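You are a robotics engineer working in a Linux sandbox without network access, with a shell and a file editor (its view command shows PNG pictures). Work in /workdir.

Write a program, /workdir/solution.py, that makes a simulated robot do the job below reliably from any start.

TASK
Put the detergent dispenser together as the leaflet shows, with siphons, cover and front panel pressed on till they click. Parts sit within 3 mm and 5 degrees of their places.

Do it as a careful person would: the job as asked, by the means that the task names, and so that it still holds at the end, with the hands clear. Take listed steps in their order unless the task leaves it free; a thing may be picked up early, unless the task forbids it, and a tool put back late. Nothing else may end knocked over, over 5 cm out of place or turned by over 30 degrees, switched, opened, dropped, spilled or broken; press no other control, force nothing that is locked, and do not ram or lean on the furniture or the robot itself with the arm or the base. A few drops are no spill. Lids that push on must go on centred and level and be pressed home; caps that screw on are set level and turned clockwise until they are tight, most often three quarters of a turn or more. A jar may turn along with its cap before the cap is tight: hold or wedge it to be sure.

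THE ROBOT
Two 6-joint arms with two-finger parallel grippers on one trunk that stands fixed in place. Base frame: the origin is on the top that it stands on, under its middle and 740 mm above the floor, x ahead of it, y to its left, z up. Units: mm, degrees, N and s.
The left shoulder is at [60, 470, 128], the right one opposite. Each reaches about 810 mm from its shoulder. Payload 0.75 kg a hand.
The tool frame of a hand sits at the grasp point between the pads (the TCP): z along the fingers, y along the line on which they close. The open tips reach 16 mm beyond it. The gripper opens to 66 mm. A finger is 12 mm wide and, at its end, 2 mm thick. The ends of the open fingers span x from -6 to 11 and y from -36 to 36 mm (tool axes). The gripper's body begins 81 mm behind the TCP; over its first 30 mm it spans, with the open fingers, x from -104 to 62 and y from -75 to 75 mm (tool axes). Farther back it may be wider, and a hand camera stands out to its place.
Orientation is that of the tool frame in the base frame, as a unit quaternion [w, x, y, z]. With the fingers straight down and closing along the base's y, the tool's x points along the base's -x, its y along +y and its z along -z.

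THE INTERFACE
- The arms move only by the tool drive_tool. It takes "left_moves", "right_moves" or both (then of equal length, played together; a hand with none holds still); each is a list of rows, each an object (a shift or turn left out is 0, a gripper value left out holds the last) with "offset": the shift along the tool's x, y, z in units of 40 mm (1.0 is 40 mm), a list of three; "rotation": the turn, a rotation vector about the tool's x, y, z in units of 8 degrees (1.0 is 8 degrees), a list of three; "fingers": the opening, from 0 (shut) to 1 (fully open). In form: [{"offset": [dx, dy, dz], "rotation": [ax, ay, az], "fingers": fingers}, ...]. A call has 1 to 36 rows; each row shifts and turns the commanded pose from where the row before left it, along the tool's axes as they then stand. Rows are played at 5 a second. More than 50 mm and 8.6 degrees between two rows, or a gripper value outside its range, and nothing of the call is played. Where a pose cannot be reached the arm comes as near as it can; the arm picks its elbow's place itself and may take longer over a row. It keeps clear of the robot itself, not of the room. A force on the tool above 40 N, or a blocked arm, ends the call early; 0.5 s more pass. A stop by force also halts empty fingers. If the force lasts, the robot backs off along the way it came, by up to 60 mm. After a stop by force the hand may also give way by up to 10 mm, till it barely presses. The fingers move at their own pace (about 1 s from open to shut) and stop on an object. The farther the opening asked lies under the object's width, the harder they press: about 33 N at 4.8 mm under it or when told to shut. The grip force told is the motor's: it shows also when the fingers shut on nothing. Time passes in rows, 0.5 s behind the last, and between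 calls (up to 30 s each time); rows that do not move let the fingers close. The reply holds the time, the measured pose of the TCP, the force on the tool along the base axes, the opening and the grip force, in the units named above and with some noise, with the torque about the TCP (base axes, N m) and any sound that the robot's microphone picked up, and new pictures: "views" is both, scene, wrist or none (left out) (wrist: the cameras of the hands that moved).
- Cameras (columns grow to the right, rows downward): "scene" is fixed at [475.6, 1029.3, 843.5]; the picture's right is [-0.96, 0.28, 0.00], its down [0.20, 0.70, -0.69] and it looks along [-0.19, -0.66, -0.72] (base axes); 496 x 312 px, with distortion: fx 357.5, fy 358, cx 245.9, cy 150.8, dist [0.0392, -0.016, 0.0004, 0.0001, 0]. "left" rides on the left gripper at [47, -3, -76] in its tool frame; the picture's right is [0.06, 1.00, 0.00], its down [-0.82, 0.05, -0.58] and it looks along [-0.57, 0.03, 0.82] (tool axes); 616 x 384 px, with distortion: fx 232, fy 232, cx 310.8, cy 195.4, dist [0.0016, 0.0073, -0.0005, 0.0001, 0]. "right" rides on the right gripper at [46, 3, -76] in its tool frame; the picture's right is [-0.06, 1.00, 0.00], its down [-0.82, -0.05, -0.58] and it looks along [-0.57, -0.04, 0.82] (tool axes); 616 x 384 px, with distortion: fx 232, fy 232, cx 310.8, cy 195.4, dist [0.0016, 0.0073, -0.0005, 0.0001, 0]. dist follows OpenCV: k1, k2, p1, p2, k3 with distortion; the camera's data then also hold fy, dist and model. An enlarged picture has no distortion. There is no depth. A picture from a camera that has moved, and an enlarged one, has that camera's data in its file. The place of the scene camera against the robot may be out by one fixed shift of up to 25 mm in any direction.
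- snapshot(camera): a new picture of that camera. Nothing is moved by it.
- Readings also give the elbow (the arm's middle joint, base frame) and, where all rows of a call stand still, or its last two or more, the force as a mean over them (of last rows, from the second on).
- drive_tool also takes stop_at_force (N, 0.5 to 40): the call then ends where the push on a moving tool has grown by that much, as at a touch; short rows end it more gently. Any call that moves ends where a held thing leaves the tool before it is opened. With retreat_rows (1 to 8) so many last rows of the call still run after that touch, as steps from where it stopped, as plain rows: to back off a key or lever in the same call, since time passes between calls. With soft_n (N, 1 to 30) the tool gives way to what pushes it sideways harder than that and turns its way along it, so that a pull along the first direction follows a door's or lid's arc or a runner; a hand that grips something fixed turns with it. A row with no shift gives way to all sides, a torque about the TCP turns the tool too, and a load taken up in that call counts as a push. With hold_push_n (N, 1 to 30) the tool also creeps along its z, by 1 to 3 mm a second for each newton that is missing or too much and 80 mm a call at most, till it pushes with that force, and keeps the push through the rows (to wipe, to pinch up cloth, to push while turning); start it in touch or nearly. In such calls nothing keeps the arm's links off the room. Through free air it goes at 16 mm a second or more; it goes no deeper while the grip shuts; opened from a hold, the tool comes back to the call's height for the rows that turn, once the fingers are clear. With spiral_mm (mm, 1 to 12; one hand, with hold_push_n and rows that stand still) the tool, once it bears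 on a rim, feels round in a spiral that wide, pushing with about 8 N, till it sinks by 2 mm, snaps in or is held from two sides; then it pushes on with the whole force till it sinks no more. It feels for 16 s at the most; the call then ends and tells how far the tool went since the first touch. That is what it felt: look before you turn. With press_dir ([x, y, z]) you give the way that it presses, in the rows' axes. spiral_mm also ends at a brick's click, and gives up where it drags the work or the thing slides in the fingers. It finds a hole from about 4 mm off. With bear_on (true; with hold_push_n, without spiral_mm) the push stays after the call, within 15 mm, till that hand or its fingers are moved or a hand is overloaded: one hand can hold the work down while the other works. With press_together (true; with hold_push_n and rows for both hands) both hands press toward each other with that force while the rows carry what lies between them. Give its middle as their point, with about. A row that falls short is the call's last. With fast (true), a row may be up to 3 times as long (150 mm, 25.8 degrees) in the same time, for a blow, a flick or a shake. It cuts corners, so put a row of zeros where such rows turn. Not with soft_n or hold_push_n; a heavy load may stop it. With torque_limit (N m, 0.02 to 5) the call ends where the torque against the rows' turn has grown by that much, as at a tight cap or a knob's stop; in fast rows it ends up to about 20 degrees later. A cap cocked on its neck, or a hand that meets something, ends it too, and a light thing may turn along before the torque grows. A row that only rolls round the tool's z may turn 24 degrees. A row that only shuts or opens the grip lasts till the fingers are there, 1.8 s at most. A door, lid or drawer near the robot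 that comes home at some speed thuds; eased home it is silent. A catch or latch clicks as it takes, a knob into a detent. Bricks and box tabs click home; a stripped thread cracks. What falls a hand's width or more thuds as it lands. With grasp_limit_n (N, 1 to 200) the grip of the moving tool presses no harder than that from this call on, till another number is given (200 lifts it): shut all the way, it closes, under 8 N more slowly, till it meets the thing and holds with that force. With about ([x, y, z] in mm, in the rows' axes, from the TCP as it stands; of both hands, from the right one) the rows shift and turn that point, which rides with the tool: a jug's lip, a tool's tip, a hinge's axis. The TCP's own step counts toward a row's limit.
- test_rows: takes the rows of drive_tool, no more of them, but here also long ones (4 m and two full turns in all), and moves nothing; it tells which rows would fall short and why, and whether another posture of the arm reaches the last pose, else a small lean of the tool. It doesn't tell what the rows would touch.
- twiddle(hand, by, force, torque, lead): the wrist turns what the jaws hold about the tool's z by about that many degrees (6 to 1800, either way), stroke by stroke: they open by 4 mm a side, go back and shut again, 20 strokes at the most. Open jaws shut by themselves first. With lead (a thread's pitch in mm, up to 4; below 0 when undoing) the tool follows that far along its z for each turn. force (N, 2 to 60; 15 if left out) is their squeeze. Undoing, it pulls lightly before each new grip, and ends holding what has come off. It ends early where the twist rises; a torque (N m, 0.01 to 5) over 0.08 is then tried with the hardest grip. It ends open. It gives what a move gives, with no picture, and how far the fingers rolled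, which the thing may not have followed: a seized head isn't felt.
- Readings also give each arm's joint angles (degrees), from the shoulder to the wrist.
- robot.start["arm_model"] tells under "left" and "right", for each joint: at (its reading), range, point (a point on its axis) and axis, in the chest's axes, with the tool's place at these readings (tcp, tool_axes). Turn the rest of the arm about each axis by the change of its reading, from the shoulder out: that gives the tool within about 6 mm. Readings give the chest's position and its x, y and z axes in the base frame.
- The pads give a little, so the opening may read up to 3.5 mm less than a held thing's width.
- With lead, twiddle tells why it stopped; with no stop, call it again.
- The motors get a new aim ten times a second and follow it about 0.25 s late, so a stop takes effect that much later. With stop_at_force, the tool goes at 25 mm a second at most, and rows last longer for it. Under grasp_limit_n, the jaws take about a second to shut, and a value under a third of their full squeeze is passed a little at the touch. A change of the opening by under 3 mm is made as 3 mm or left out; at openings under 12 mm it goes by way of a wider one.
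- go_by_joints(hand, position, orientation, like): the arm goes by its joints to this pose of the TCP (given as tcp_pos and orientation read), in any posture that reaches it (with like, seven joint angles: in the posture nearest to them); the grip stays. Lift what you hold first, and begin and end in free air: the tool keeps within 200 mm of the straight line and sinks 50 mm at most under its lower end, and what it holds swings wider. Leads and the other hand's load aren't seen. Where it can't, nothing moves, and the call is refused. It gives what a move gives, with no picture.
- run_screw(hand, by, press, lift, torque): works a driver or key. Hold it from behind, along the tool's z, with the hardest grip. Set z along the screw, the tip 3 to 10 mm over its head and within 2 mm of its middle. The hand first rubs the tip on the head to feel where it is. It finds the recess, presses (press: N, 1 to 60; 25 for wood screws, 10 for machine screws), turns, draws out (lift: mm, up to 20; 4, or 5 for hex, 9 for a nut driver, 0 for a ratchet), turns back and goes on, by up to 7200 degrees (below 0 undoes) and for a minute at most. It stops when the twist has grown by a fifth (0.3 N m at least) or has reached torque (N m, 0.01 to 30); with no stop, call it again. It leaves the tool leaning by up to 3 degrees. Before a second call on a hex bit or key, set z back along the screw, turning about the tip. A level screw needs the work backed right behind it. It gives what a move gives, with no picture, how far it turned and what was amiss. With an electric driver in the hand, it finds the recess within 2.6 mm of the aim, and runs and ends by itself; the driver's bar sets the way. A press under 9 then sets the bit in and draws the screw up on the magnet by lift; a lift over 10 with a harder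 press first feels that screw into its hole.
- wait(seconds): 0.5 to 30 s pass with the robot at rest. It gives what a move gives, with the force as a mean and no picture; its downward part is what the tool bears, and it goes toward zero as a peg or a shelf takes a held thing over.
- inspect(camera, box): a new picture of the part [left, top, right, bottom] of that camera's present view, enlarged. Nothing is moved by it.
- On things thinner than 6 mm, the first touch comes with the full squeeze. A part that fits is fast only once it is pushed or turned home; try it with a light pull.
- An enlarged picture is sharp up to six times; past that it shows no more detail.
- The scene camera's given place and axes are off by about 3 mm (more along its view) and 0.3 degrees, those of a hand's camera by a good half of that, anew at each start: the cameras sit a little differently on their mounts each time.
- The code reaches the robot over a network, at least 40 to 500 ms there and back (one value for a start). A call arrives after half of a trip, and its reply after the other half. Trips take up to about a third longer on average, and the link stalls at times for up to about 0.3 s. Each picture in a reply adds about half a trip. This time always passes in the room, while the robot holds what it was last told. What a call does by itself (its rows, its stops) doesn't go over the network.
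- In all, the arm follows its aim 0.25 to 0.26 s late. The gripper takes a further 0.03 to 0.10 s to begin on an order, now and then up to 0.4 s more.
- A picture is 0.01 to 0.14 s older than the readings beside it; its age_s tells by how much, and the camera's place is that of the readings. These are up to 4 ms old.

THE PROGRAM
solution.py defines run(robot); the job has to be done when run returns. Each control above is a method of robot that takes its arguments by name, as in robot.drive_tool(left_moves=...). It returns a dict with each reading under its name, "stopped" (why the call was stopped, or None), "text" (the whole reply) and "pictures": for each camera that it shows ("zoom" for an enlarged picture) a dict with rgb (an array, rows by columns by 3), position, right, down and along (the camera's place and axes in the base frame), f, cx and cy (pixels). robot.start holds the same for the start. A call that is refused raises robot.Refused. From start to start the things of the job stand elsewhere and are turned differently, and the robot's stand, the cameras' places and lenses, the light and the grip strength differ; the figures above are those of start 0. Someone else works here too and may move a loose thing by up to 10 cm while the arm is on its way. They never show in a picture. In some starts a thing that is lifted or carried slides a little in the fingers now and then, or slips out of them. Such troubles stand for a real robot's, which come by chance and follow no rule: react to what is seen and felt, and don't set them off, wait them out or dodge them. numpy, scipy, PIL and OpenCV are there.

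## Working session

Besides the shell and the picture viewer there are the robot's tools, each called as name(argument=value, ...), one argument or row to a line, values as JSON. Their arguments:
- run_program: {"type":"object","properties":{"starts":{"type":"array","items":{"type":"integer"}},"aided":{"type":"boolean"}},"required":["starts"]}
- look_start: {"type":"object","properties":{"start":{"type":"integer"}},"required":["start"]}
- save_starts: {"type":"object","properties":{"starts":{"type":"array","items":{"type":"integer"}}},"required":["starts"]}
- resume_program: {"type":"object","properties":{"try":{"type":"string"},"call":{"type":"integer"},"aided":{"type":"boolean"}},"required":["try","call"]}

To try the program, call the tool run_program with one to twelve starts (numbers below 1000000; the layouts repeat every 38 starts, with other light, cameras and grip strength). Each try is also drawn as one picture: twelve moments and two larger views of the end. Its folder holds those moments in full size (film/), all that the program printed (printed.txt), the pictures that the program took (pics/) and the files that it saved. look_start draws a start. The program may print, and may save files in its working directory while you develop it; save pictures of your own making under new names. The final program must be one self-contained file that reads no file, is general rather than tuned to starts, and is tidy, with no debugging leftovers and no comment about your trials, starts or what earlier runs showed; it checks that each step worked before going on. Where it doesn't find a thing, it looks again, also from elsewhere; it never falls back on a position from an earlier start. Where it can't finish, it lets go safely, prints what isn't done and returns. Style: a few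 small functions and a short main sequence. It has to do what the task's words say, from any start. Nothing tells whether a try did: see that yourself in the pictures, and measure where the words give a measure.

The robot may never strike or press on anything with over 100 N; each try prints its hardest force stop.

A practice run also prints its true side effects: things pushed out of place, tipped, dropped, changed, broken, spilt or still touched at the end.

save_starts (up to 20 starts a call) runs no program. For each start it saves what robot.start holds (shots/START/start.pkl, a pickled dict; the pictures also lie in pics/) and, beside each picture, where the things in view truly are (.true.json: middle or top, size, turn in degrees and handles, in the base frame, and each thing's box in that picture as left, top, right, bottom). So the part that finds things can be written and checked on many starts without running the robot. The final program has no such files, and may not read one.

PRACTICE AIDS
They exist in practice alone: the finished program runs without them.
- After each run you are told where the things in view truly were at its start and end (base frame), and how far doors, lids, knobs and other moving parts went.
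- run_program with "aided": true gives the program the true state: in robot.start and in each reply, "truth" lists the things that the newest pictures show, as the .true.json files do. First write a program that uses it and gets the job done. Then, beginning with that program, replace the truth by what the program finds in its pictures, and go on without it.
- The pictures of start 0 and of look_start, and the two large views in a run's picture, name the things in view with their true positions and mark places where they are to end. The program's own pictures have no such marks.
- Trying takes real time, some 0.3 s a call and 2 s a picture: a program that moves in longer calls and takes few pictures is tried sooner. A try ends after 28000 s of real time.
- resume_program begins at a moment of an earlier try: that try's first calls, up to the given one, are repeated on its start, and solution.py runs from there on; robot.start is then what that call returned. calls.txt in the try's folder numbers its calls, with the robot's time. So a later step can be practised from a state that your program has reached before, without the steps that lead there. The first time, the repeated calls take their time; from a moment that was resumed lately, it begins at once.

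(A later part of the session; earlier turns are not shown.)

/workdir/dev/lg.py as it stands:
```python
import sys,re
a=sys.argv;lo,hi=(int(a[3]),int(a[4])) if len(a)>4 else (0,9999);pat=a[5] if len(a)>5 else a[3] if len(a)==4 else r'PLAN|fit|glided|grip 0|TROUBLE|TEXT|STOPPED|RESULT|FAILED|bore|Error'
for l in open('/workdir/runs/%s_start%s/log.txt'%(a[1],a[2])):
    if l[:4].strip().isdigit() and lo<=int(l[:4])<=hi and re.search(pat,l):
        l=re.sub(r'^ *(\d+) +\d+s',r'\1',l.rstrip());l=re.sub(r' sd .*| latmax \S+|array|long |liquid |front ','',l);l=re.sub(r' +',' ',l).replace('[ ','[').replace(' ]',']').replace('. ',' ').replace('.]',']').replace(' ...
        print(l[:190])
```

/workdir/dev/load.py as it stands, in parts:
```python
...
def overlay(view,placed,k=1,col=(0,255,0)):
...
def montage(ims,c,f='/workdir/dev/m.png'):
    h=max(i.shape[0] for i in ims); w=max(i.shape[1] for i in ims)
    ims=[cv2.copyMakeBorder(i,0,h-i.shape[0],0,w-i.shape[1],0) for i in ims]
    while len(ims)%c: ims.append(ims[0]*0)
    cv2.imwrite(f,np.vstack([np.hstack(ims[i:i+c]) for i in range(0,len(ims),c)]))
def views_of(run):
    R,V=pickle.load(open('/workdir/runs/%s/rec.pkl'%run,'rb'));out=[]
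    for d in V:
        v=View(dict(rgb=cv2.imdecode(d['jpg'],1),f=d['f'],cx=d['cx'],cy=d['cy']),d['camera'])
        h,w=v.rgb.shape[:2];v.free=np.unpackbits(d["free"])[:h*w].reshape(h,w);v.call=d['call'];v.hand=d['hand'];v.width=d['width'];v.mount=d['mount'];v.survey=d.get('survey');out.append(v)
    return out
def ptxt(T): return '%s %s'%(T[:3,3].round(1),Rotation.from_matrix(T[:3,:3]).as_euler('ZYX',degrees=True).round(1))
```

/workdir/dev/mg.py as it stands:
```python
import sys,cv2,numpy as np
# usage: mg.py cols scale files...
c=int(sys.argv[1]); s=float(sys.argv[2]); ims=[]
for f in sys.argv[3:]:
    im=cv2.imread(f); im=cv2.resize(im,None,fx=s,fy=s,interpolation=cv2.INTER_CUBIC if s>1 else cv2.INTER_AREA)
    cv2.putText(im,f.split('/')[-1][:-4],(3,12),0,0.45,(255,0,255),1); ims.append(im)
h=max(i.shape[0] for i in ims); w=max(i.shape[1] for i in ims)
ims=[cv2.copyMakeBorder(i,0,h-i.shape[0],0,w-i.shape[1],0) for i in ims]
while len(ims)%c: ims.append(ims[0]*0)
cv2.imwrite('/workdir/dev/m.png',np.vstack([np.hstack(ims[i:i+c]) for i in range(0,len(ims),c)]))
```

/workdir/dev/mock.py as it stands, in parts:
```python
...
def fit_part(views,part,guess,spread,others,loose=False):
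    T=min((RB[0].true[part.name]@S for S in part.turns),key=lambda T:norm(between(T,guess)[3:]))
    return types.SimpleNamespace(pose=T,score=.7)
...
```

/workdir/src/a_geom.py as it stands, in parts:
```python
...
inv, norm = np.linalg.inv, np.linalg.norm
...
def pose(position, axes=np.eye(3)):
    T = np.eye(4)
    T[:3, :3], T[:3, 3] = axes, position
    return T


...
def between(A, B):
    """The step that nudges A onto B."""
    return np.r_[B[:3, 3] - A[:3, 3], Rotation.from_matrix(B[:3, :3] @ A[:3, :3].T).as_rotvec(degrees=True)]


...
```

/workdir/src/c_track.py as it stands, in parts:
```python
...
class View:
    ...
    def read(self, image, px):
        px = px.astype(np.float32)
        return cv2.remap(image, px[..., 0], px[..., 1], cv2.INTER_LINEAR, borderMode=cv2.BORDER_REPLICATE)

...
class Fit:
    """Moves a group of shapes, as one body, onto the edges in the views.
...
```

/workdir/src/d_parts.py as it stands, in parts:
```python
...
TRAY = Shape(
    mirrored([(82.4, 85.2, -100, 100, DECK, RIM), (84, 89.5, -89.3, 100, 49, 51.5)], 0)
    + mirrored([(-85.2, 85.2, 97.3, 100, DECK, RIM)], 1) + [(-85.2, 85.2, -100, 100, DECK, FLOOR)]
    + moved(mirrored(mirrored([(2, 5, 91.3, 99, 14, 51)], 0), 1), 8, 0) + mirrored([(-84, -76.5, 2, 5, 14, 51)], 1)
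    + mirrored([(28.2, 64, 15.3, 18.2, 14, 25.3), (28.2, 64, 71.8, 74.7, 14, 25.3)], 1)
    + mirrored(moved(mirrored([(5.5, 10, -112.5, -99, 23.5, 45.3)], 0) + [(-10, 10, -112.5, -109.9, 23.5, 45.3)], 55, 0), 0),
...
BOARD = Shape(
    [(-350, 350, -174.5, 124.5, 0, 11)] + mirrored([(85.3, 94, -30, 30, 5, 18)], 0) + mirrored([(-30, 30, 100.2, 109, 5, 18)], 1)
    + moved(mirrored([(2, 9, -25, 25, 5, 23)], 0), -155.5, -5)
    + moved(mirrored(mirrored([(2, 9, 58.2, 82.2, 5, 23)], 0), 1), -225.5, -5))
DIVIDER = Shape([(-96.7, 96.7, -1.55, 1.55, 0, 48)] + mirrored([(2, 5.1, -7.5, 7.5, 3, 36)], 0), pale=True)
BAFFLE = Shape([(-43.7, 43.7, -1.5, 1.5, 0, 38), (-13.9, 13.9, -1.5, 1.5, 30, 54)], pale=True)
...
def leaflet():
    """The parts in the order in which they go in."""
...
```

```bash
cd /workdir; r=runs/020_start39; python3 dev/mg.py 2 1 $r/v0095_fit_* $r/v0120_fit_* $r/v0170_fit_*; grep -E "^ +(9[0-9]|1[01][0-9]|120) " $r/log.txt | grep -E "locate|settled" | cut -c1-100
```

```text
  90 223s locate r  m0.66 n1128 [-0.6  0.1 -0.3 -0.   0.   0. ]
  93 228s   settled [ 0.03  0.12 -1.42 -0.28 -0.02 -0.04]
  94 228s locate l  m0.55 n788 [-0.4 -0.2 -0.6 -0.1 -0.3 -0. ]
  95 230s locate r  m0.66 n1154 [ 0.1 -0.1  0.1  0.   0.  -0. ]
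  97 233s   settled [-0.19  0.2  -0.43  0.1  -0.11  0.25]
 118 288s   settled [-1.54  0.1   0.6  -0.03  0.16  0.02]
 119 290s locate l  m0.58 n650 [-0.7  1.5  1.4  0.1  0.5 -0.2]
 120 291s locate r  m0.66 n1175 [-0.8  0.7 -0.7 -0.1  0.1 -0. ]
```

View /workdir/dev/m.png

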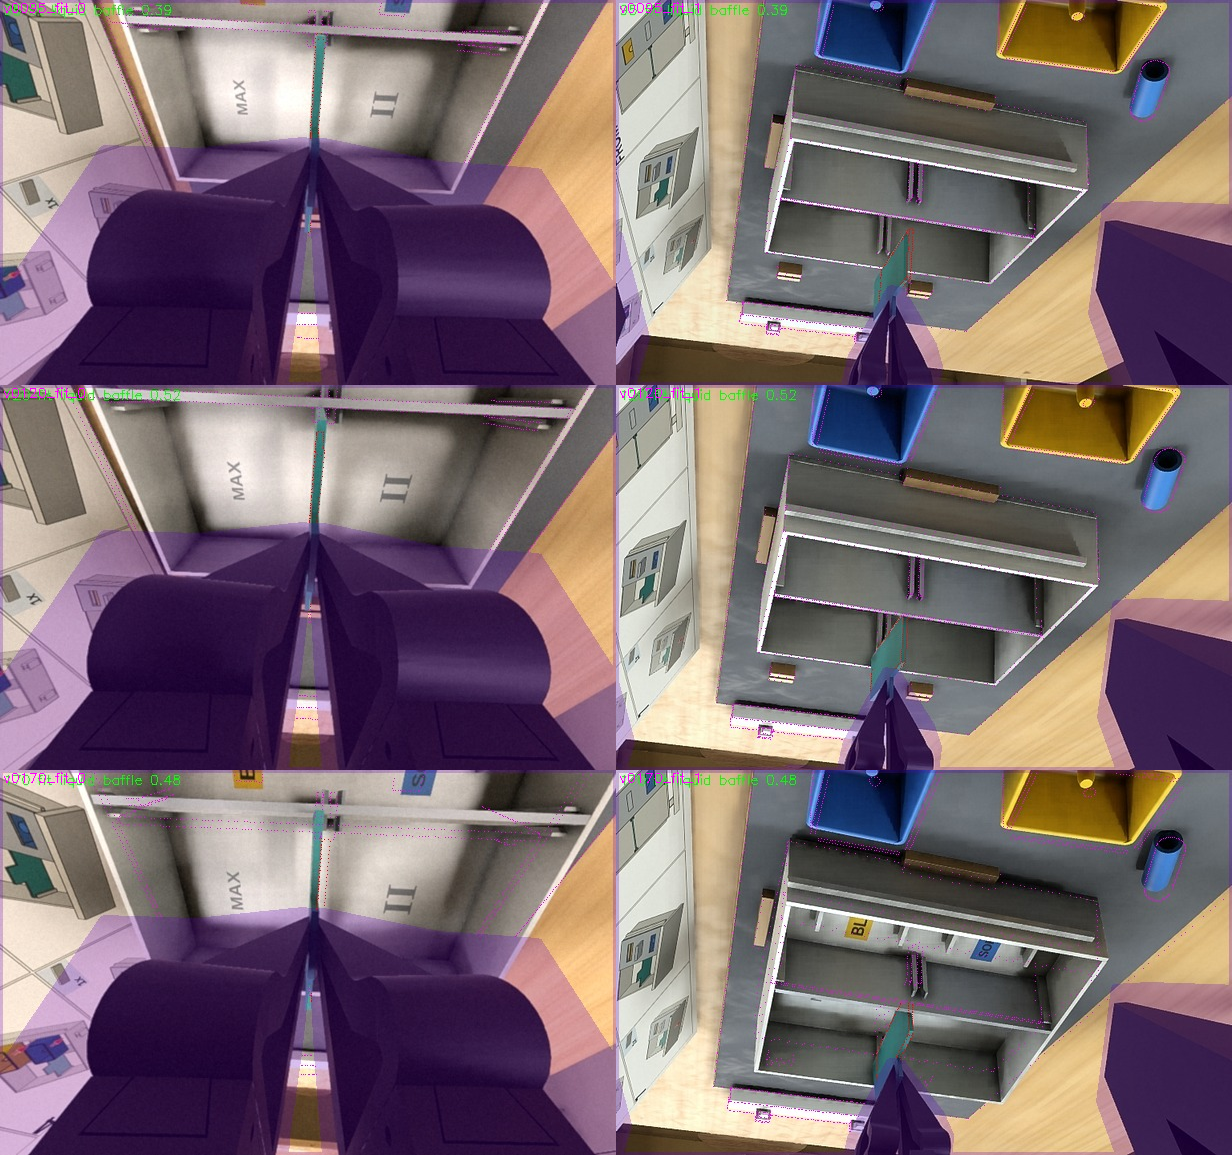

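```bash
cd /workdir; cat > dev/t20.py <<'E'
exec(open('/workdir/dev/load.py').read())
V={v.call:v for v in views_of('020_start39')};P=leaflet();b=P[1];ims=[]
T0=pose((-37.2,-0.5,68),Rotation.from_euler('ZYX',[-179.8,2.5,.3],degrees=True).as_matrix())
for name,fixed in(('tray+board',[(TRAY,np.eye(4)),(BOARD,np.eye(4))]),('+div',[(TRAY,np.eye(4)),(BOARD,np.eye(4)),(DIVIDER,P[0].goal)])):
  for c in (94,95):
    v=V[c];cam=v.camera
    f=Fit([v],[(s,inv(cam)@T) for s,T in fixed],cam,np.array([3,3,3,1,1,1.]),[(BAFFLE,T0)]+[(DIVIDER,P[0].goal)]*(len(fixed)==2),200)
    v.camera=cam@inv(f.pose)@cam;print(name,c,'m%.2f n%d'%(f.match,f.seen),between(cam,v.camera).round(2),f.doubt.round(2))
  for vs in ([94],[95],[94,95]):
    f=fit_part([V[c] for c in vs],b,T0,np.array([3,2,3,1.5,4,1.5]),fixed);print('   ',vs,'m%.2f n%d'%(f.match,f.seen),ptxt(f.pose),f.doubt.round(2))
for c,(x,y) in((94,(320,70)),(95,(280,260))):
    im=overlay(V[c],[(BAFFLE,f.pose)]+fixed,4);ims.append(im[max(0,y*4-280):y*4+280,x*4-280:x*4+280])
montage(ims,2)
E
python3 dev/t20.py; for s in 142 180 66; do python3 dev/lg.py 016 $s glided | sed -n '2p;4p;6p;8p' | cut -c1-150; done
```

```text
tray+board 94 m0.71 n452 [ 3.74  2.46  6.04  0.54  1.44 -1.1 ] [0.52 0.35 0.13 0.09 0.18 0.05]
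tray+board 95 m0.66 n823 [ 0.68 -0.27 -0.91 -0.02  0.14 -0.05] [0.36 0.54 0.51 0.06 0.04 0.04]
    [94] m0.58 n90 [-36.9  -0.7  68.4] [179.5   3.5   1.7] [0.35 0.25 2.92 0.32 0.94 0.49]
    [95] m0.65 n104 [-42.8   2.6  73.1] [179.1  -1.3  -0.6] [2.55 0.67 1.3  0.7  1.01 0.31]
    [94, 95] m0.58 n203 [-36.8   3.9  75.5] [179.2  -0.8  -0.1] [0.32 0.11 0.52 0.25 0.67 0.21]
+div 94 m0.69 n958 [-0.34 -0.02  0.04  0.   -0.09 -0.  ] [0.25 0.33 0.12 0.08 0.09 0.03]
+div 95 m0.67 n1184 [ 0.1  -0.18  0.13  0.02 -0.   -0.01] [0.34 0.51 0.48 0.05 0.04 0.04]
    [94] m0.58 n90 [-37.   -0.7  68.5] [179.5   3.6   1.7] [0.35 0.25 2.92 0.32 0.94 0.49]
    [95] m0.65 n104 [-42.7   2.6  73.1] [179.1  -1.3  -0.7] [2.55 0.67 1.3  0.7  1.   0.31]
    [94, 95] m0.59 n206 [-36.7   3.9  75.8] [179.1  -1.   -0.1] [0.31 0.11 0.51 0.24 0.66 0.21]
43 glided left 4.1 off [0.2 0.4 4.1 0.1 -0.1 0.1] w1.9 18.8:4 14.5:3 10.2:4 7.0:4 4.0:8 3.9:14 4.1:1
87 glided left 4.7 off [0.1 0.6 4.7 0.3 0.1 -0.1] w2.2 10.1:4 6.8:4 4.6:9 4.6:9 4.6:12 4.5:15 4.7:2
140 glided left 3.9 off [-0.6 1 3.9 0.2 0 -0] w50.4 8.0:2 6.4:2 4.2:7 4.1:8 3.7:10 3.8:13 3.9:2
187 glided left 4.2 off [-0.6 0.7 4.2 0 0 0.1] w50.4 17.0:3 12.9:4 9.1:4 5.1:3 4.5:11 4.1:14 4.2:1
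45 glided left 4.0 off [-0.1 0.7 4 0.1 0 -0] w1.8 21.6:3 17.3:2 13.7:4 8.9:3 4.9:3 3.8:12 4.0:1
87 glided left 4.9 off [1.3 0.8 4.9 0.3 0 -0.1] w2.1 14.9:4 9.4:4 6.9:6 5.0:9 4.8:11 4.8:13 4.9:3
137 glided left 4.3 off [-0.3 -0.1 4.3 0.1 0 -0.1] w50.2 15.3:4 11.7:3 7.3:4 5.0:7 4.4:10 4.3:12 4.3:2
191 glided left 4.2 off [-0.1 0 4.2 0.2 0 0.2] w50.1 10.6:3 7.0:3 4.8:7 4.2:9 4.1:11 4.1:14 4.2:-0
45 glided left 4.1 off [-0.3 0.9 4.1 0.3 0.1 -0] w1.9 20.1:4 15.2:4 11.7:4 8.2:4 4.0:6 3.9:14 4.1:0
92 glided left 5.0 off [0 0.9 5 0.6 0.1 0.3] w2.3 11.8:3 7.9:3 5.6:6 5.4:9 4.9:11 4.9:15 5.0:1
142 glided left 4.2 off [-0.1 0.7 4.2 0.3 0.2 -0] w50.2 16.7:3 12.4:3 8.0:4 4.7:4 4.4:10 4.0:14 4.2:1
191 glided left 3.4 off [-0.4 0.6 3.4 0.4 0 -0.2] w50.2 11.0:3 6.3:3 4.3:9 3.3:10 3.3:12 3.3:16 3.4:4
```

View /workdir/dev/m.png

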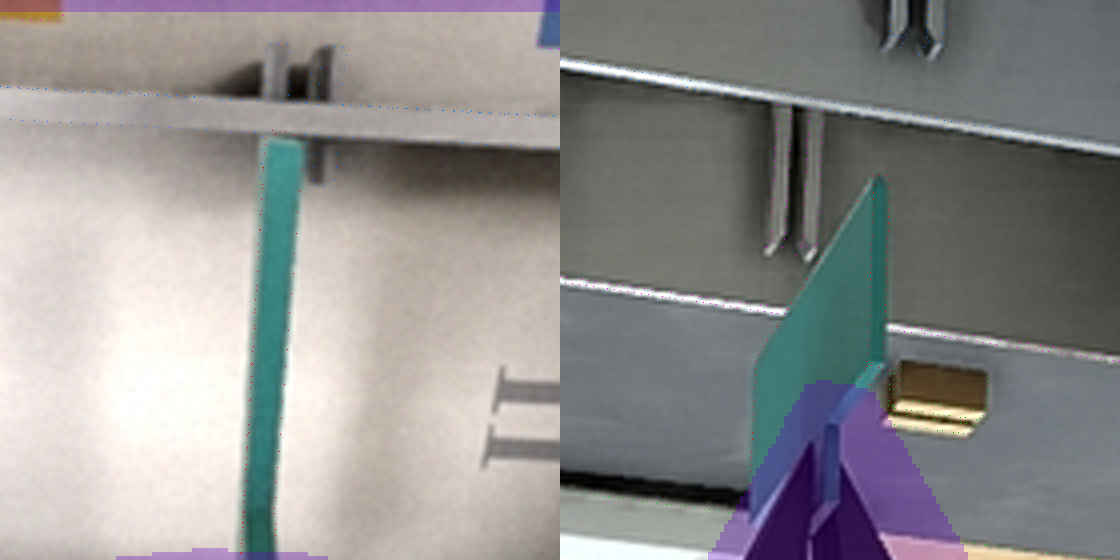

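```bash
cd /workdir; wc -l src/*.py dev/*.py; ls runs | tail -20
```

```text
    50 src/a_geom.py
   168 src/b_arm.py
   217 src/c_track.py
   116 src/d_parts.py
   119 src/e_plan.py
   260 src/f_see.py
   174 src/g_do.py
    20 src/z_main.py
     4 dev/build.py
    62 dev/bundle.py
    16 dev/crop.py
    17 dev/e1.py
    20 dev/e2.py
    17 dev/e3.py
    11 dev/e4.py
    93 dev/hooks.py
    22 dev/kin.py
     6 dev/lg.py
    27 dev/load.py
    69 dev/mdl.py
    10 dev/mg.py
    72 dev/mock.py
     7 dev/mont.py
     1 dev/over.py
    12 dev/sr.py
    19 dev/t1.py
    14 dev/t10.py
    14 dev/t11.py
    16 dev/t12.py
    19 dev/t13.py
    10 dev/t14.py
     6 dev/t15.py
    10 dev/t16.py
    18 dev/t17.py
    20 dev/t18.py
     7 dev/t19.py
    15 dev/t2.py
    13 dev/t20.py
    11 dev/t3.py
    15 dev/t4.py
    14 dev/t5.py
    11 dev/t6.py
    23 dev/t7.py
     7 dev/t8.py
    11 dev/t9.py
    17 dev/tab.py
    23 dev/tab2.py
    65 dev/x0.py
    28 dev/x1.py
  1996 total
017_start24
017_start27
017_start31
017_start34
018_start10
018_start20
018_start24
018_start25
018_start27
018_start31
018_start34
018_start39
019_start20
019_start31
019_start34
019_start39
020_start20
020_start31
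020_start34
020_start39
```

```bash
cd /workdir; cat src/a_geom.py src/b_arm.py src/c_track.py
```

```text
import contextlib
import functools
import itertools

import cv2
import numpy as np
from scipy.spatial import ConvexHull
from scipy.spatial.transform import Rotation

inv, norm = np.linalg.inv, np.linalg.norm


# ---------------------------------------------------------------- geometry (mm, degrees)

def turn(axis, degrees):
    """A rigid turn about 'x', 'y', 'z' or a vector."""
    axis = np.eye(3)["xyz".index(axis)] if isinstance(axis, str) else unit(axis)
    return pose((0, 0, 0), cv2.Rodrigues(axis * np.radians(degrees))[0])


def pose(position, axes=np.eye(3)):
    T = np.eye(4)
    T[:3, :3], T[:3, 3] = axes, position
    return T


def shift(x, y, z):
    return pose((x, y, z))


def unit(v):
    return np.asarray(v, float) / norm(v, axis=-1, keepdims=True)


def apply(T, points):
    return np.asarray(points, float) @ T[:3, :3].T + T[:3, 3]


def nudged(T, step):
    """T shifted by step[:3] and turned about its own origin by the rotation vector step[3:]."""
    return pose(T[:3, 3] + step[:3], Rotation.from_rotvec(step[3:], degrees=True).as_matrix() @ T[:3, :3])


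def between(A, B):
    """The step that nudges A onto B."""
    return np.r_[B[:3, 3] - A[:3, 3], Rotation.from_matrix(B[:3, :3] @ A[:3, :3].T).as_rotvec(degrees=True)]


def heading(v):
    return np.degrees(np.arctan2(v[1], v[0]))


# ---------------------------------------------------------------- the arms

UPPER_ARM, FOREARM, WRIST, BEND = 305.9, 300.0, 199.8, 11.31
SHOULDERS = {"left": np.array([60.0, 470, 128]), "right": np.array([60.0, -470, 128])}
LOWEST, HIGHEST = np.array([-172, -101, 16, -150, 8, -173]), np.array([172, 67, 174, 150, 124, 173])
PLAY = np.array([0.3, 0.45, 0.35, 0.1, 0.12, 0.28])  # half of each joint's friction band
FINEST = np.array([0.05, 0.06, 0.07, 0.1, 0.1, 0.14])  # joint errors that are not worth a move
UNSURE = np.diag([12, 12, 2, 0.2, 0.2, 2, 0.5, 1, 1, 3, 3, 4]) ** 2  # of an arm's base and joint readings
DOWN = np.diag([-1.0, 1, -1, 1])
FULLY_OPEN = 66.0
STRONGEST = 33.0  # the push (N) at which pressing ends


class Trouble(Exception):
    """A step cannot be done as planned."""


def forward(q):
    """The tool's pose about the shoulder at these joint angles."""
    waist = turn("z", q[0])
    upper, fore = waist @ turn("y", q[1] + BEND), waist @ turn("y", q[1] + q[2])
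    tool = fore @ turn("z", q[3]) @ turn("y", q[4]) @ turn("z", q[5])
    return pose(UPPER_ARM * upper[:3, 2] + FOREARM * fore[:3, 2] + WRIST * tool[:3, 2], tool[:3, :3])


def inverse(T):
    """Joint angles for one or many tool poses about the shoulder; nan where it is too far."""
    x, y, z = np.moveaxis(T[..., :3, 3] - WRIST * T[..., :3, 2], -1, 0)
    far, waist, lean = np.sqrt(x * x + y * y + z * z), np.arctan2(y, x), np.arctan2(np.hypot(x, y), z)
    with np.errstate(invalid="ignore"):
        upper = lean - np.arccos((UPPER_ARM ** 2 + far ** 2 - FOREARM ** 2) / (2 * UPPER_ARM * far))
        fore = lean + np.arccos((FOREARM ** 2 + far ** 2 - UPPER_ARM ** 2) / (2 * FOREARM * far))
    c, s, cf, sf = (f(a)[..., None] for a in (waist, fore) for f in (np.cos, np.sin))
    ahead, side, up = c * T[..., 0, :3] + s * T[..., 1, :3], c * T[..., 1, :3] - s * T[..., 0, :3], T[..., 2, :3]
    across, along = cf * ahead - sf * up, sf * ahead + cf * up
    wrist = (np.arctan2(side[..., 2], across[..., 2]), np.arccos(np.clip(along[..., 2], -1, 1)),
             np.arctan2(along[..., 1], -along[..., 0]))
    return np.degrees(np.stack([waist, upper, fore - upper, *wrist], -1)) + [0, -BEND, BEND, 0, 0, 0]


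def camera_pose(picture):
    u, _, v = np.linalg.svd(np.c_[picture["right"], picture["down"], picture["along"]])
    return pose(picture["position"], u @ v)


class Arm:
    """One arm. It learns from pictures where its shoulder stands (base) and how far its joints misread (zero)."""

    def __init__(self, robot, hand):
        self.robot, self.hand, self.lens = robot, hand, robot.start["pictures"][hand]
        self.base, self.zero, self.doubt = pose(SHOULDERS[hand]), np.zeros(6), UNSURE
        self.clicks, self.holding = 0, False
        self.note(robot.start)
        self.aim, self.mount = self.q, inv(self.tool) @ camera_pose(self.lens)

    @property
    def tool(self):
        return self.base @ forward(self.q + self.zero)

    def joints(self, tools):
        return inverse(inv(self.base) @ tools) - self.zero

    def freedom(self, tools):
        """Degrees between these poses and the nearest joint limit; negative where they are out of reach."""
        q = self.joints(tools)
        return np.nan_to_num(np.minimum(q - LOWEST, HIGHEST - q).min(-1), nan=-99)

    def note(self, reply):
        w, x, y, z = reply[self.hand + "_orientation"]
        self.q = inverse(pose(reply[self.hand + "_tcp_pos"] - SHOULDERS[self.hand], Rotation.from_quat([x, y, z, w]).as_matrix()))
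        self.width = reply[self.hand + "_gripper_width"]
        self.force = self.base[:3, :3] @ reply.get(self.hand + "_mean force", reply[self.hand + "_ft_force"])
        self.clicks += "snap" in reply["text"] or "click" in reply["text"]

    def send(self, rows):
        """Plays rows; false if they were stopped."""
        for k in range(0, len(rows), 36):
            reply = self.robot.drive_tool(**{self.hand + "_moves": rows[k:k + 36]})
            self.note(reply)
            if reply["stopped"]:
                self.aim = self.q
            if self.holding and ("left the tool" in (reply["stopped"] or "") or self.width < 0.4):
                self.holding = False
                raise Trouble("the part slipped out of the fingers")
            if reply["stopped"]:
                return False
        return True

    def grip(self, opening):
        if abs(opening - self.width) > 1:
            self.send([{"fingers": float(np.clip(opening / FULLY_OPEN, 0, 1))}] + [{}] * 2)

    def follow(self, path, gain=0.5):
        """Goes through these joint angles; false if it was stopped. It learns that share of its miss.

        A joint that has to turn is aimed past its mark by its friction, the others are left slack."""
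        start, here, aims = self.q, self.q, [self.aim]
        for q in path:
            if not np.all((q > LOWEST - 3) & (q < HIGHEST + 1.5)):
                raise Trouble("a pose is out of reach")
            turning = np.abs(q - here) > FINEST
            aim, here = np.where(turning, q + PLAY * np.sign(q - here), here), np.where(turning, q, here)
            aims += list(np.linspace(aims[-1], aim, int(np.abs(aim - aims[-1]) @ [1, 1, 1, 0.8, 0.8, 0.6] / 3.6) + 2)[1:])
        steps = [between(np.eye(4), inv(forward(a)) @ forward(b)) for a, b in zip(aims, aims[1:])]
        done = self.send([{"offset": list(s[:3] / 40), "rotation": list(s[3:] / 8)} for s in steps] + [{}] * 2)
        if done:
            self.aim = aims[-1] + gain * turning * np.clip(self.q - here, -0.6, 0.6)
        self.doubt[6:, 6:] += np.eye(6) * 0.3 ** 2 * min(1, norm(self.q - start) / 40)
        return done

    def settle(self, target, within):
        """Corrects the pose in free air until it is as near to the target as asked."""
        for _ in range(8):
            if norm(between(self.tool, target) * (1, 1, 0.4, 1.2, 1.2, 1.6)) < within or not self.follow([self.joints(target)], 0.3):
                break

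    def glide(self, target, way, force=12.0, pace=4.0):
        """Goes in short steps along the line that leads this way to the target, until a click or until
        something resists with that force. Returns the distance that is left."""
        clicks, lag, bent = self.clicks, 0.0, np.zeros(6)
        left = asked = (target - self.tool)[:3, 3] @ way
        while (asked > 0 or lag > 1.5) and lag < 30 and self.clicks == clicks:
            asked -= min(pace, asked) if lag < 1.5 else 1.5
            if not self.follow([self.joints(shift(*way * -asked) @ target) - bent], 0):
                break
            left = (target - self.tool)[:3, 3] @ way
            lag, push = left - asked, -self.force @ way
            if push > max(force, STRONGEST) or (push > force and lag > 1.8) or left < 1:
                break
            if push < 7:
                self.aim = self.aim + 0.25 * np.clip(self.q - self.joints(shift(*way * -asked) @ target), -0.5, 0.5)
            else:
                bent += 0.4 * np.clip(self.q - self.joints(shift(*way * -left) @ target), -0.5, 0.5)
        if lag > 1.5:
            self.follow([self.q])
        return (target - self.tool)[:3, 3] @ way

    def camera(self, change=np.zeros(12)):
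        return nudged(self.base, change[:6]) @ forward(self.q + self.zero + change[6:]) @ self.mount

    def sway(self):
        """How the camera moves with each of the twelve learnt numbers."""
        return np.array([between(self.camera(), self.camera(e)) for e in 0.01 * np.eye(12)]).T * 100

    def learn(self, camera, covariance):
        """Takes in that the camera was found at this pose."""
        for _ in range(3):
            H = self.sway()
            expected = H @ self.doubt @ H.T
            gain = self.doubt @ H.T @ inv(expected)
            change = gain @ between(self.camera(), camera)
            self.base, self.zero = nudged(self.base, change[:6]), self.zero + change[6:]
        self.doubt = self.doubt - gain @ (expected - covariance) @ gain.T + np.diag([0.2, 0.2, 0, 0, 0, 0] + [0.03] * 6) ** 2

    def picture(self, points=None, margin=10):
        """A picture of the whole view, or enlarged round these points."""
        size = np.array(self.lens["rgb"].shape[1::-1], float)
        low, high = np.zeros(2), size
        if points is not None:
            p = apply(inv(self.camera()), points)
            px = self.lens["f"] * p[:, :2] / np.maximum(p[:, 2:], 10) + [self.lens["cx"], self.lens["cy"]]
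            low, high = np.clip(px.min(0) - margin, 0, size), np.clip(px.max(0) + margin, 0, size)
        span = size * np.clip(((high - low) / size).max(), 0.17, 1)
        corner = np.clip((low + high - span) / 2, 0, size - span)
        box = [int(v) for v in np.r_[corner, corner + span]]
        return self.robot.inspect(camera=self.hand, box=box)["pictures"]["zoom"]


# ---------------------------------------------------------------- fitting shapes to the edges in pictures

def circle(radius, z):
    return [(radius * np.cos(a), radius * np.sin(a), z) for a in np.linspace(0, 2 * np.pi, 13)]


class Shape:
    """A solid made of boxes (x0, x1, y0, y1, z0, z1), with points along the edges that a camera can see.

    marks are further lines as point lists; tube is (radius, z0, z1) of a round body; rounding gives the radius
    of the edges; pale says that its upward faces look brighter than what lies beside them."""

    def __init__(self, boxes, marks=(), hidden=(), tube=None, rounding=lambda p, t: 0, pale=False, trim=0.0):
        self.boxes = np.array(list(boxes) + list(hidden), float).reshape(-1, 3, 2)
        self.tube, self.pale = tube, pale
        rows = [self.creases(box, trim) for box in self.boxes[:len(boxes)]] + [self.line(m) for m in marks]
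        rows = np.vstack(rows + [np.zeros((0, 12))])
        self.points, self.tangents, self.faces = rows[:, :3], rows[:, 3:6], rows[:, 6:].reshape(-1, 2, 3)
        self.radii = np.array([rounding(p, t) for p, t in zip(self.points, self.tangents)], float)
        self.corners = np.array([c for box in self.boxes for c in itertools.product(*box)])
        ends = self.corners if tube is None else np.vstack([circle(tube[0], z) for z in tube[1:]])
        self.hull = ends[ConvexHull(ends).vertices]

    @functools.cache
    def cloud(self, spacing):
        """Points all over the faces of the boxes."""
        faces = []
        for box, axis in itertools.product(self.boxes, range(3)):
            ticks = [box[k] if k == axis else np.linspace(*box[k], int(np.ptp(box[k]) / spacing) + 2) for k in range(3)]
            faces.append(np.stack(np.meshgrid(*ticks), -1).reshape(-1, 3))
        return np.unique(np.vstack(faces), axis=0)

    def contains(self, points, margin=0.0):
        p = points[:, None]
        return ((p > self.boxes[..., 0] - margin) & (p < self.boxes[..., 1] + margin)).all(2).any(1)

    def creases(self, box, trim):
        rows = []
        for a, i, j in itertools.product(range(3), (0, 1), (0, 1)):
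            b, c = (a + 1) % 3, (a + 2) % 3
            u, v = np.eye(3)[b] * (2 * i - 1), np.eye(3)[c] * (2 * j - 1)
            length = box[a, 1] - box[a, 0] - 2 * trim
            n = int(max(0, np.ceil(length / 1.5)))
            p = np.zeros((n, 3))
            p[:, a], p[:, b], p[:, c] = box[a, 0] + trim + (np.arange(n) + 0.5) * length / max(n, 1), box[b, i], box[c, j]
            free = ~np.any([self.contains(p + 0.1 * d) for d in (u + v, u - v, v - u)], axis=0)
            rows.append(np.c_[p, np.tile(np.r_[np.eye(3)[a], u, v], (n, 1))][free])
        return np.vstack(rows)

    @staticmethod
    def line(points):
        rows = []
        for a, b in zip(np.array(points[:-1], float), np.array(points[1:], float)):
            n = int(np.ceil(norm(b - a) / 1.5))
            rows += [np.r_[a + (b - a) * (k + 0.5) / n, unit(b - a), np.zeros(6)] for k in range(n)]
        return np.array(rows)

    def hides(self, eye, points):
        """Which of the points lie behind this solid as seen from eye (both in its own frame)."""
        ray = (points - eye).astype(np.float32)
        scale = 1 / np.where(np.abs(ray) < 1e-6, np.float32(1e-6), ray)
        near, far = np.float32(0), (1 - 0.05 / norm(ray, axis=1))[:, None]
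        for k in range(3):
            a, b = (scale[:, k, None] * np.float32(self.boxes[:, k, s] + d - eye[k]) for s, d in ((0, 0.02), (1, -0.02)))
            near, far = np.maximum(near, np.minimum(a, b)), np.minimum(far, np.maximum(a, b))
        return (near < far).any(1)

    def outline(self, eye):
        """Points, tangents and face normals of the edges that face eye."""
        if self.tube is None:
            keep = ~self.hides(eye, self.points)
            p, t, faces = self.points[keep], self.tangents[keep], self.faces[keep]
            corner, rim = faces.sum(1), unit(np.cross(t, eye - p))
            rim *= np.sign((rim * corner).sum(1, keepdims=True))
            both_seen = (np.einsum("nkc,nc->nk", faces, eye - p) > 0).all(1, keepdims=True)
            return p + self.radii[keep, None] * (np.where(both_seen, corner * 0.707, rim) - corner), t, faces
        r, z0, z1 = self.tube
        graze = np.arccos(min(1, r / max(r, np.hypot(eye[0], eye[1]))))
        toward = np.arctan2(eye[1], eye[0])
        rows = [self.line([(r * np.cos(a), r * np.sin(a), z) for z in (z0 + 1, z1 - 2)]) for a in (toward - graze, toward + graze)]
        ring = np.linspace(-np.pi, np.pi, 48, endpoint=False)
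        for z, radius, face_seen in ((z0, r, eye[2] < z0), (z1 - 0.45, r - 0.45, eye[2] > z1)):
            a = toward + ring[(np.abs(ring) > graze) == face_seen]
            rows.append(np.c_[radius * np.cos(a), radius * np.sin(a), z + 0 * a, -np.sin(a), np.cos(a), np.zeros((len(a), 7))])
        rows = np.vstack(rows)
        return rows[:, :3], rows[:, 3:6], rows[:, 6:].reshape(-1, 2, 3)


class View:
    """One picture without distortion and its camera's pose (z along the view); blind lists bodies that block it."""

    def __init__(self, picture, camera, blind=()):
        self.rgb = rgb = picture["rgb"]
        self.f, self.centre, self.camera = picture["f"], np.array([picture["cx"], picture["cy"]]), camera
        r, g, b = cv2.split(cv2.GaussianBlur(rgb.astype(np.float32), (0, 0), 0.6))
        grey = (r + g + b) / 3
        self.planes = cv2.merge([20 * np.sqrt(grey + 8), 70 * (r - b) / (grey + 25), 70 * (g - (r + b) / 2) / (grey + 25)])
        self.free = np.zeros(rgb.shape[:2], np.uint8)
        self.free[3:-3, 3:-3] = 1
        for hull in blind:
            outline = cv2.convexHull(np.round(self.project(hull)).astype(np.int32))
            cv2.fillConvexPoly(self.free, outline, 0)
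            cv2.polylines(self.free, [outline], True, 0, 5)

    def project(self, points):
        p = apply(inv(self.camera), points)
        return self.centre + self.f * p[..., :2] / np.maximum(p[..., 2:], 1)

    def at_height(self, px, z):
        """Where the rays through these pixels meet a level plane."""
        px = np.atleast_2d(px)
        rays = np.c_[(px - self.centre) / self.f, np.ones(len(px))] @ self.camera[:3, :3].T
        return self.camera[:3, 3] + rays * (z - self.camera[2, 3]) / np.minimum(rays[:, 2:], -0.05)

    def shows(self, px):
        h, w = self.free.shape
        return self.free[np.clip(px[..., 1], 0, h - 1).astype(int), np.clip(px[..., 0], 0, w - 1).astype(int)] > 0

    def frames(self, points):
        px = self.project(points)
        return np.all((px > 0) & (px < self.free.shape[::-1]))

    def read(self, image, px):
        px = px.astype(np.float32)
        return cv2.remap(image, px[..., 0], px[..., 1], cv2.INTER_LINEAR, borderMode=cv2.BORDER_REPLICATE)

    def visible_edges(self, shape, T, others, limit):
        """World points and tangents of a shape's edges in this view, and toward which side they brighten."""
        eye = self.camera[:3, 3]
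        p, t, faces = shape.outline(apply(inv(T), eye))
        p, t, faces = apply(T, p), t @ T[:3, :3].T, faces @ T[:3, :3].T
        px = self.project(p)
        length = norm(self.project(p + 1.5 * t) - px, axis=1)
        keep = self.shows(px) & ((p - eye) @ self.camera[:3, 2] > 20) & (length > 0.3 * self.f / norm(p - eye, axis=1))
        keep &= (np.arange(len(p)) * 0.618034) % 1 < min(1, limit / max(1, keep.sum())) * np.minimum(1, length / 2)
        for other, place in others:
            keep[keep] = ~other.hides(apply(inv(place), eye), apply(inv(place), p[keep]))
        p, t, faces = p[keep], t[keep], faces[keep]
        lit = shape.pale & (faces[..., 2] > 0.85) & (np.einsum("nkc,nc->nk", faces, eye - p) > 0)
        return p, t, -(lit[..., None] * faces[:, ::-1]).sum(1)

    def measure(self, p, t, bright, reach):
        """The strongest steps in the picture across each edge point: normals, offsets (pixels) and strengths."""
        px = self.project(p)
        along = unit(self.project(p + 0.1 * t) - px)
        normal = along[:, ::-1] * [1, -1]
        line = px[:, None] + np.arange(-reach - 2, reach + 3)[:, None] * normal[:, None]
        taps = [self.read(self.planes, line + k * along[:, None]) for k in (-2, 0, 2)]
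        slope = np.gradient(sum(taps) / 3, axis=1)
        power = norm(slope, axis=2)
        a, b, c = power[:, :-2], power[:, 1:-1], power[:, 2:]
        offset = np.arange(-reach - 1, reach + 2) + 0.5 * (a - c) / np.minimum(a - 2 * b + c, -1e-6)
        skew = norm(taps[2] - taps[0], axis=2)[:, 1:-1] / 4
        strength = (b >= a) * (b > c) * b ** 2 / (b ** 2 + 9 * skew ** 2 + 12) * (0.75 + 0.25 * b / (b + 12))
        side = np.sign(((self.project(p + 0.1 * bright) - px) * normal).sum(1))
        strength *= np.where(side[:, None] * slope[:, 1:-1, 0] < -0.3 * b, 0.3, 1) * self.shows(line[:, 1:-1])
        best = np.argsort(-strength, axis=1)[:, :3 if reach < 6 else 7]
        return normal, np.take_along_axis(offset, best, 1), np.take_along_axis(strength, best, 1)

    def sensitivity(self, p, normal, pivot):
        """Pixels that each point moves along its normal per mm and per degree about the pivot."""
        c = apply(inv(self.camera), p)
        g = np.c_[normal, -(normal * c[:, :2]).sum(1) / c[:, 2]] * self.f / c[:, 2:] @ self.camera[:3, :3].T
        return np.c_[g, np.radians(np.cross(p - pivot, g))]


def best_step(J, offset, strength, spread, bias, starts):
    """The step that brings most edge points onto steps in the pictures, from several random beginnings."""
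    prior = inv(spread @ spread.T)
    step = np.random.default_rng(0).normal(size=(starts, 6)) @ spread.T * np.linspace(0, 1.2, starts)[:, None] ** 0.5
    wide = np.sqrt(((J @ spread) ** 2).sum(1))[:, None, None] * (0.3 if starts > 1 else 0)
    JJ = (J[:, :, None] * J[:, None]).reshape(-1, 36)
    for share in (1, 1, 0.7, 0.5, 0.35, 0.25, 0.15, 0.1, 0, 0, 0):
        sigma = np.maximum(1.0, wide * share)
        miss = offset[:, None] - (J @ step.T)[..., None]
        like = strength[:, None] * np.exp(-0.5 * (miss / sigma) ** 2)
        total = like.sum(2) + 0.15
        weight, pull = (x.sum(2) / total / (2 + sigma[..., 0] ** 2) for x in (like, like * miss))
        H = (weight.T @ JJ).reshape(-1, 6, 6) + prior
        score = like.max(2).sum(0) - 1.5 * ((step + bias) @ prior * (step + bias)).sum(1)
        step = step + np.linalg.solve(H, (pull.T @ J - (step + bias) @ prior)[..., None])[..., 0]
    k = np.argmax(score)
    return step[k], like[:, k].max(1), inv(H[k])


class Fit:
    """Moves a group of shapes, as one body, onto the edges in the views.

    spread is how far the body may be off (6 numbers or a 6 x 6 factor). The result is its pose, the share of
    its visible edges that were found (match), how many points were seen, and the remaining doubt."""

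    def __init__(self, views, group, guess, spread, others=(), starts=40):
        spread = np.diag(spread) if np.ndim(spread) == 1 else spread
        self.pose, self.match, self.seen, self.covariance = guess, 0.0, 0, spread @ spread.T
        for search, limit in ((1, 350), (0.3, 350), (0, 700), (0, 700)):
            J, offset, strength = self.collect(views, group, others, spread * search, limit)
            if len(J) < 12:
                break
            step, like, self.covariance = best_step(J, offset, strength, spread, between(guess, self.pose),
                                                    int(1 + starts * search))
            self.pose, self.match, self.seen = nudged(self.pose, step), float(like.mean()), len(like)
        self.doubt = np.sqrt(np.diag(self.covariance))

    def collect(self, views, group, others, spread, limit):
        placed = [(shape, self.pose @ T) for shape, T in group]
        rows = [(np.zeros((0, 6)), np.zeros((0, 7)), np.zeros((0, 7)))]
        for view, (k, (shape, T)) in itertools.product(views, enumerate(placed)):
            p, t, bright = view.visible_edges(shape, T, placed[:k] + placed[k + 1:] + list(others), limit)
            if len(p):
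                sway = max(norm(view.sensitivity(p, np.tile(n, (len(p), 1)), self.pose[:3, 3]) @ spread, axis=1).mean()
                           for n in np.eye(2))
                normal, *found = view.measure(p, t, bright, int(min(3 + 2.5 * sway, 120)))
                rows.append((view.sensitivity(p, normal, self.pose[:3, 3]),
                             *(np.pad(x, ((0, 0), (0, 7 - x.shape[1]))) for x in found)))
        return (np.vstack(x) for x in zip(*rows))
```

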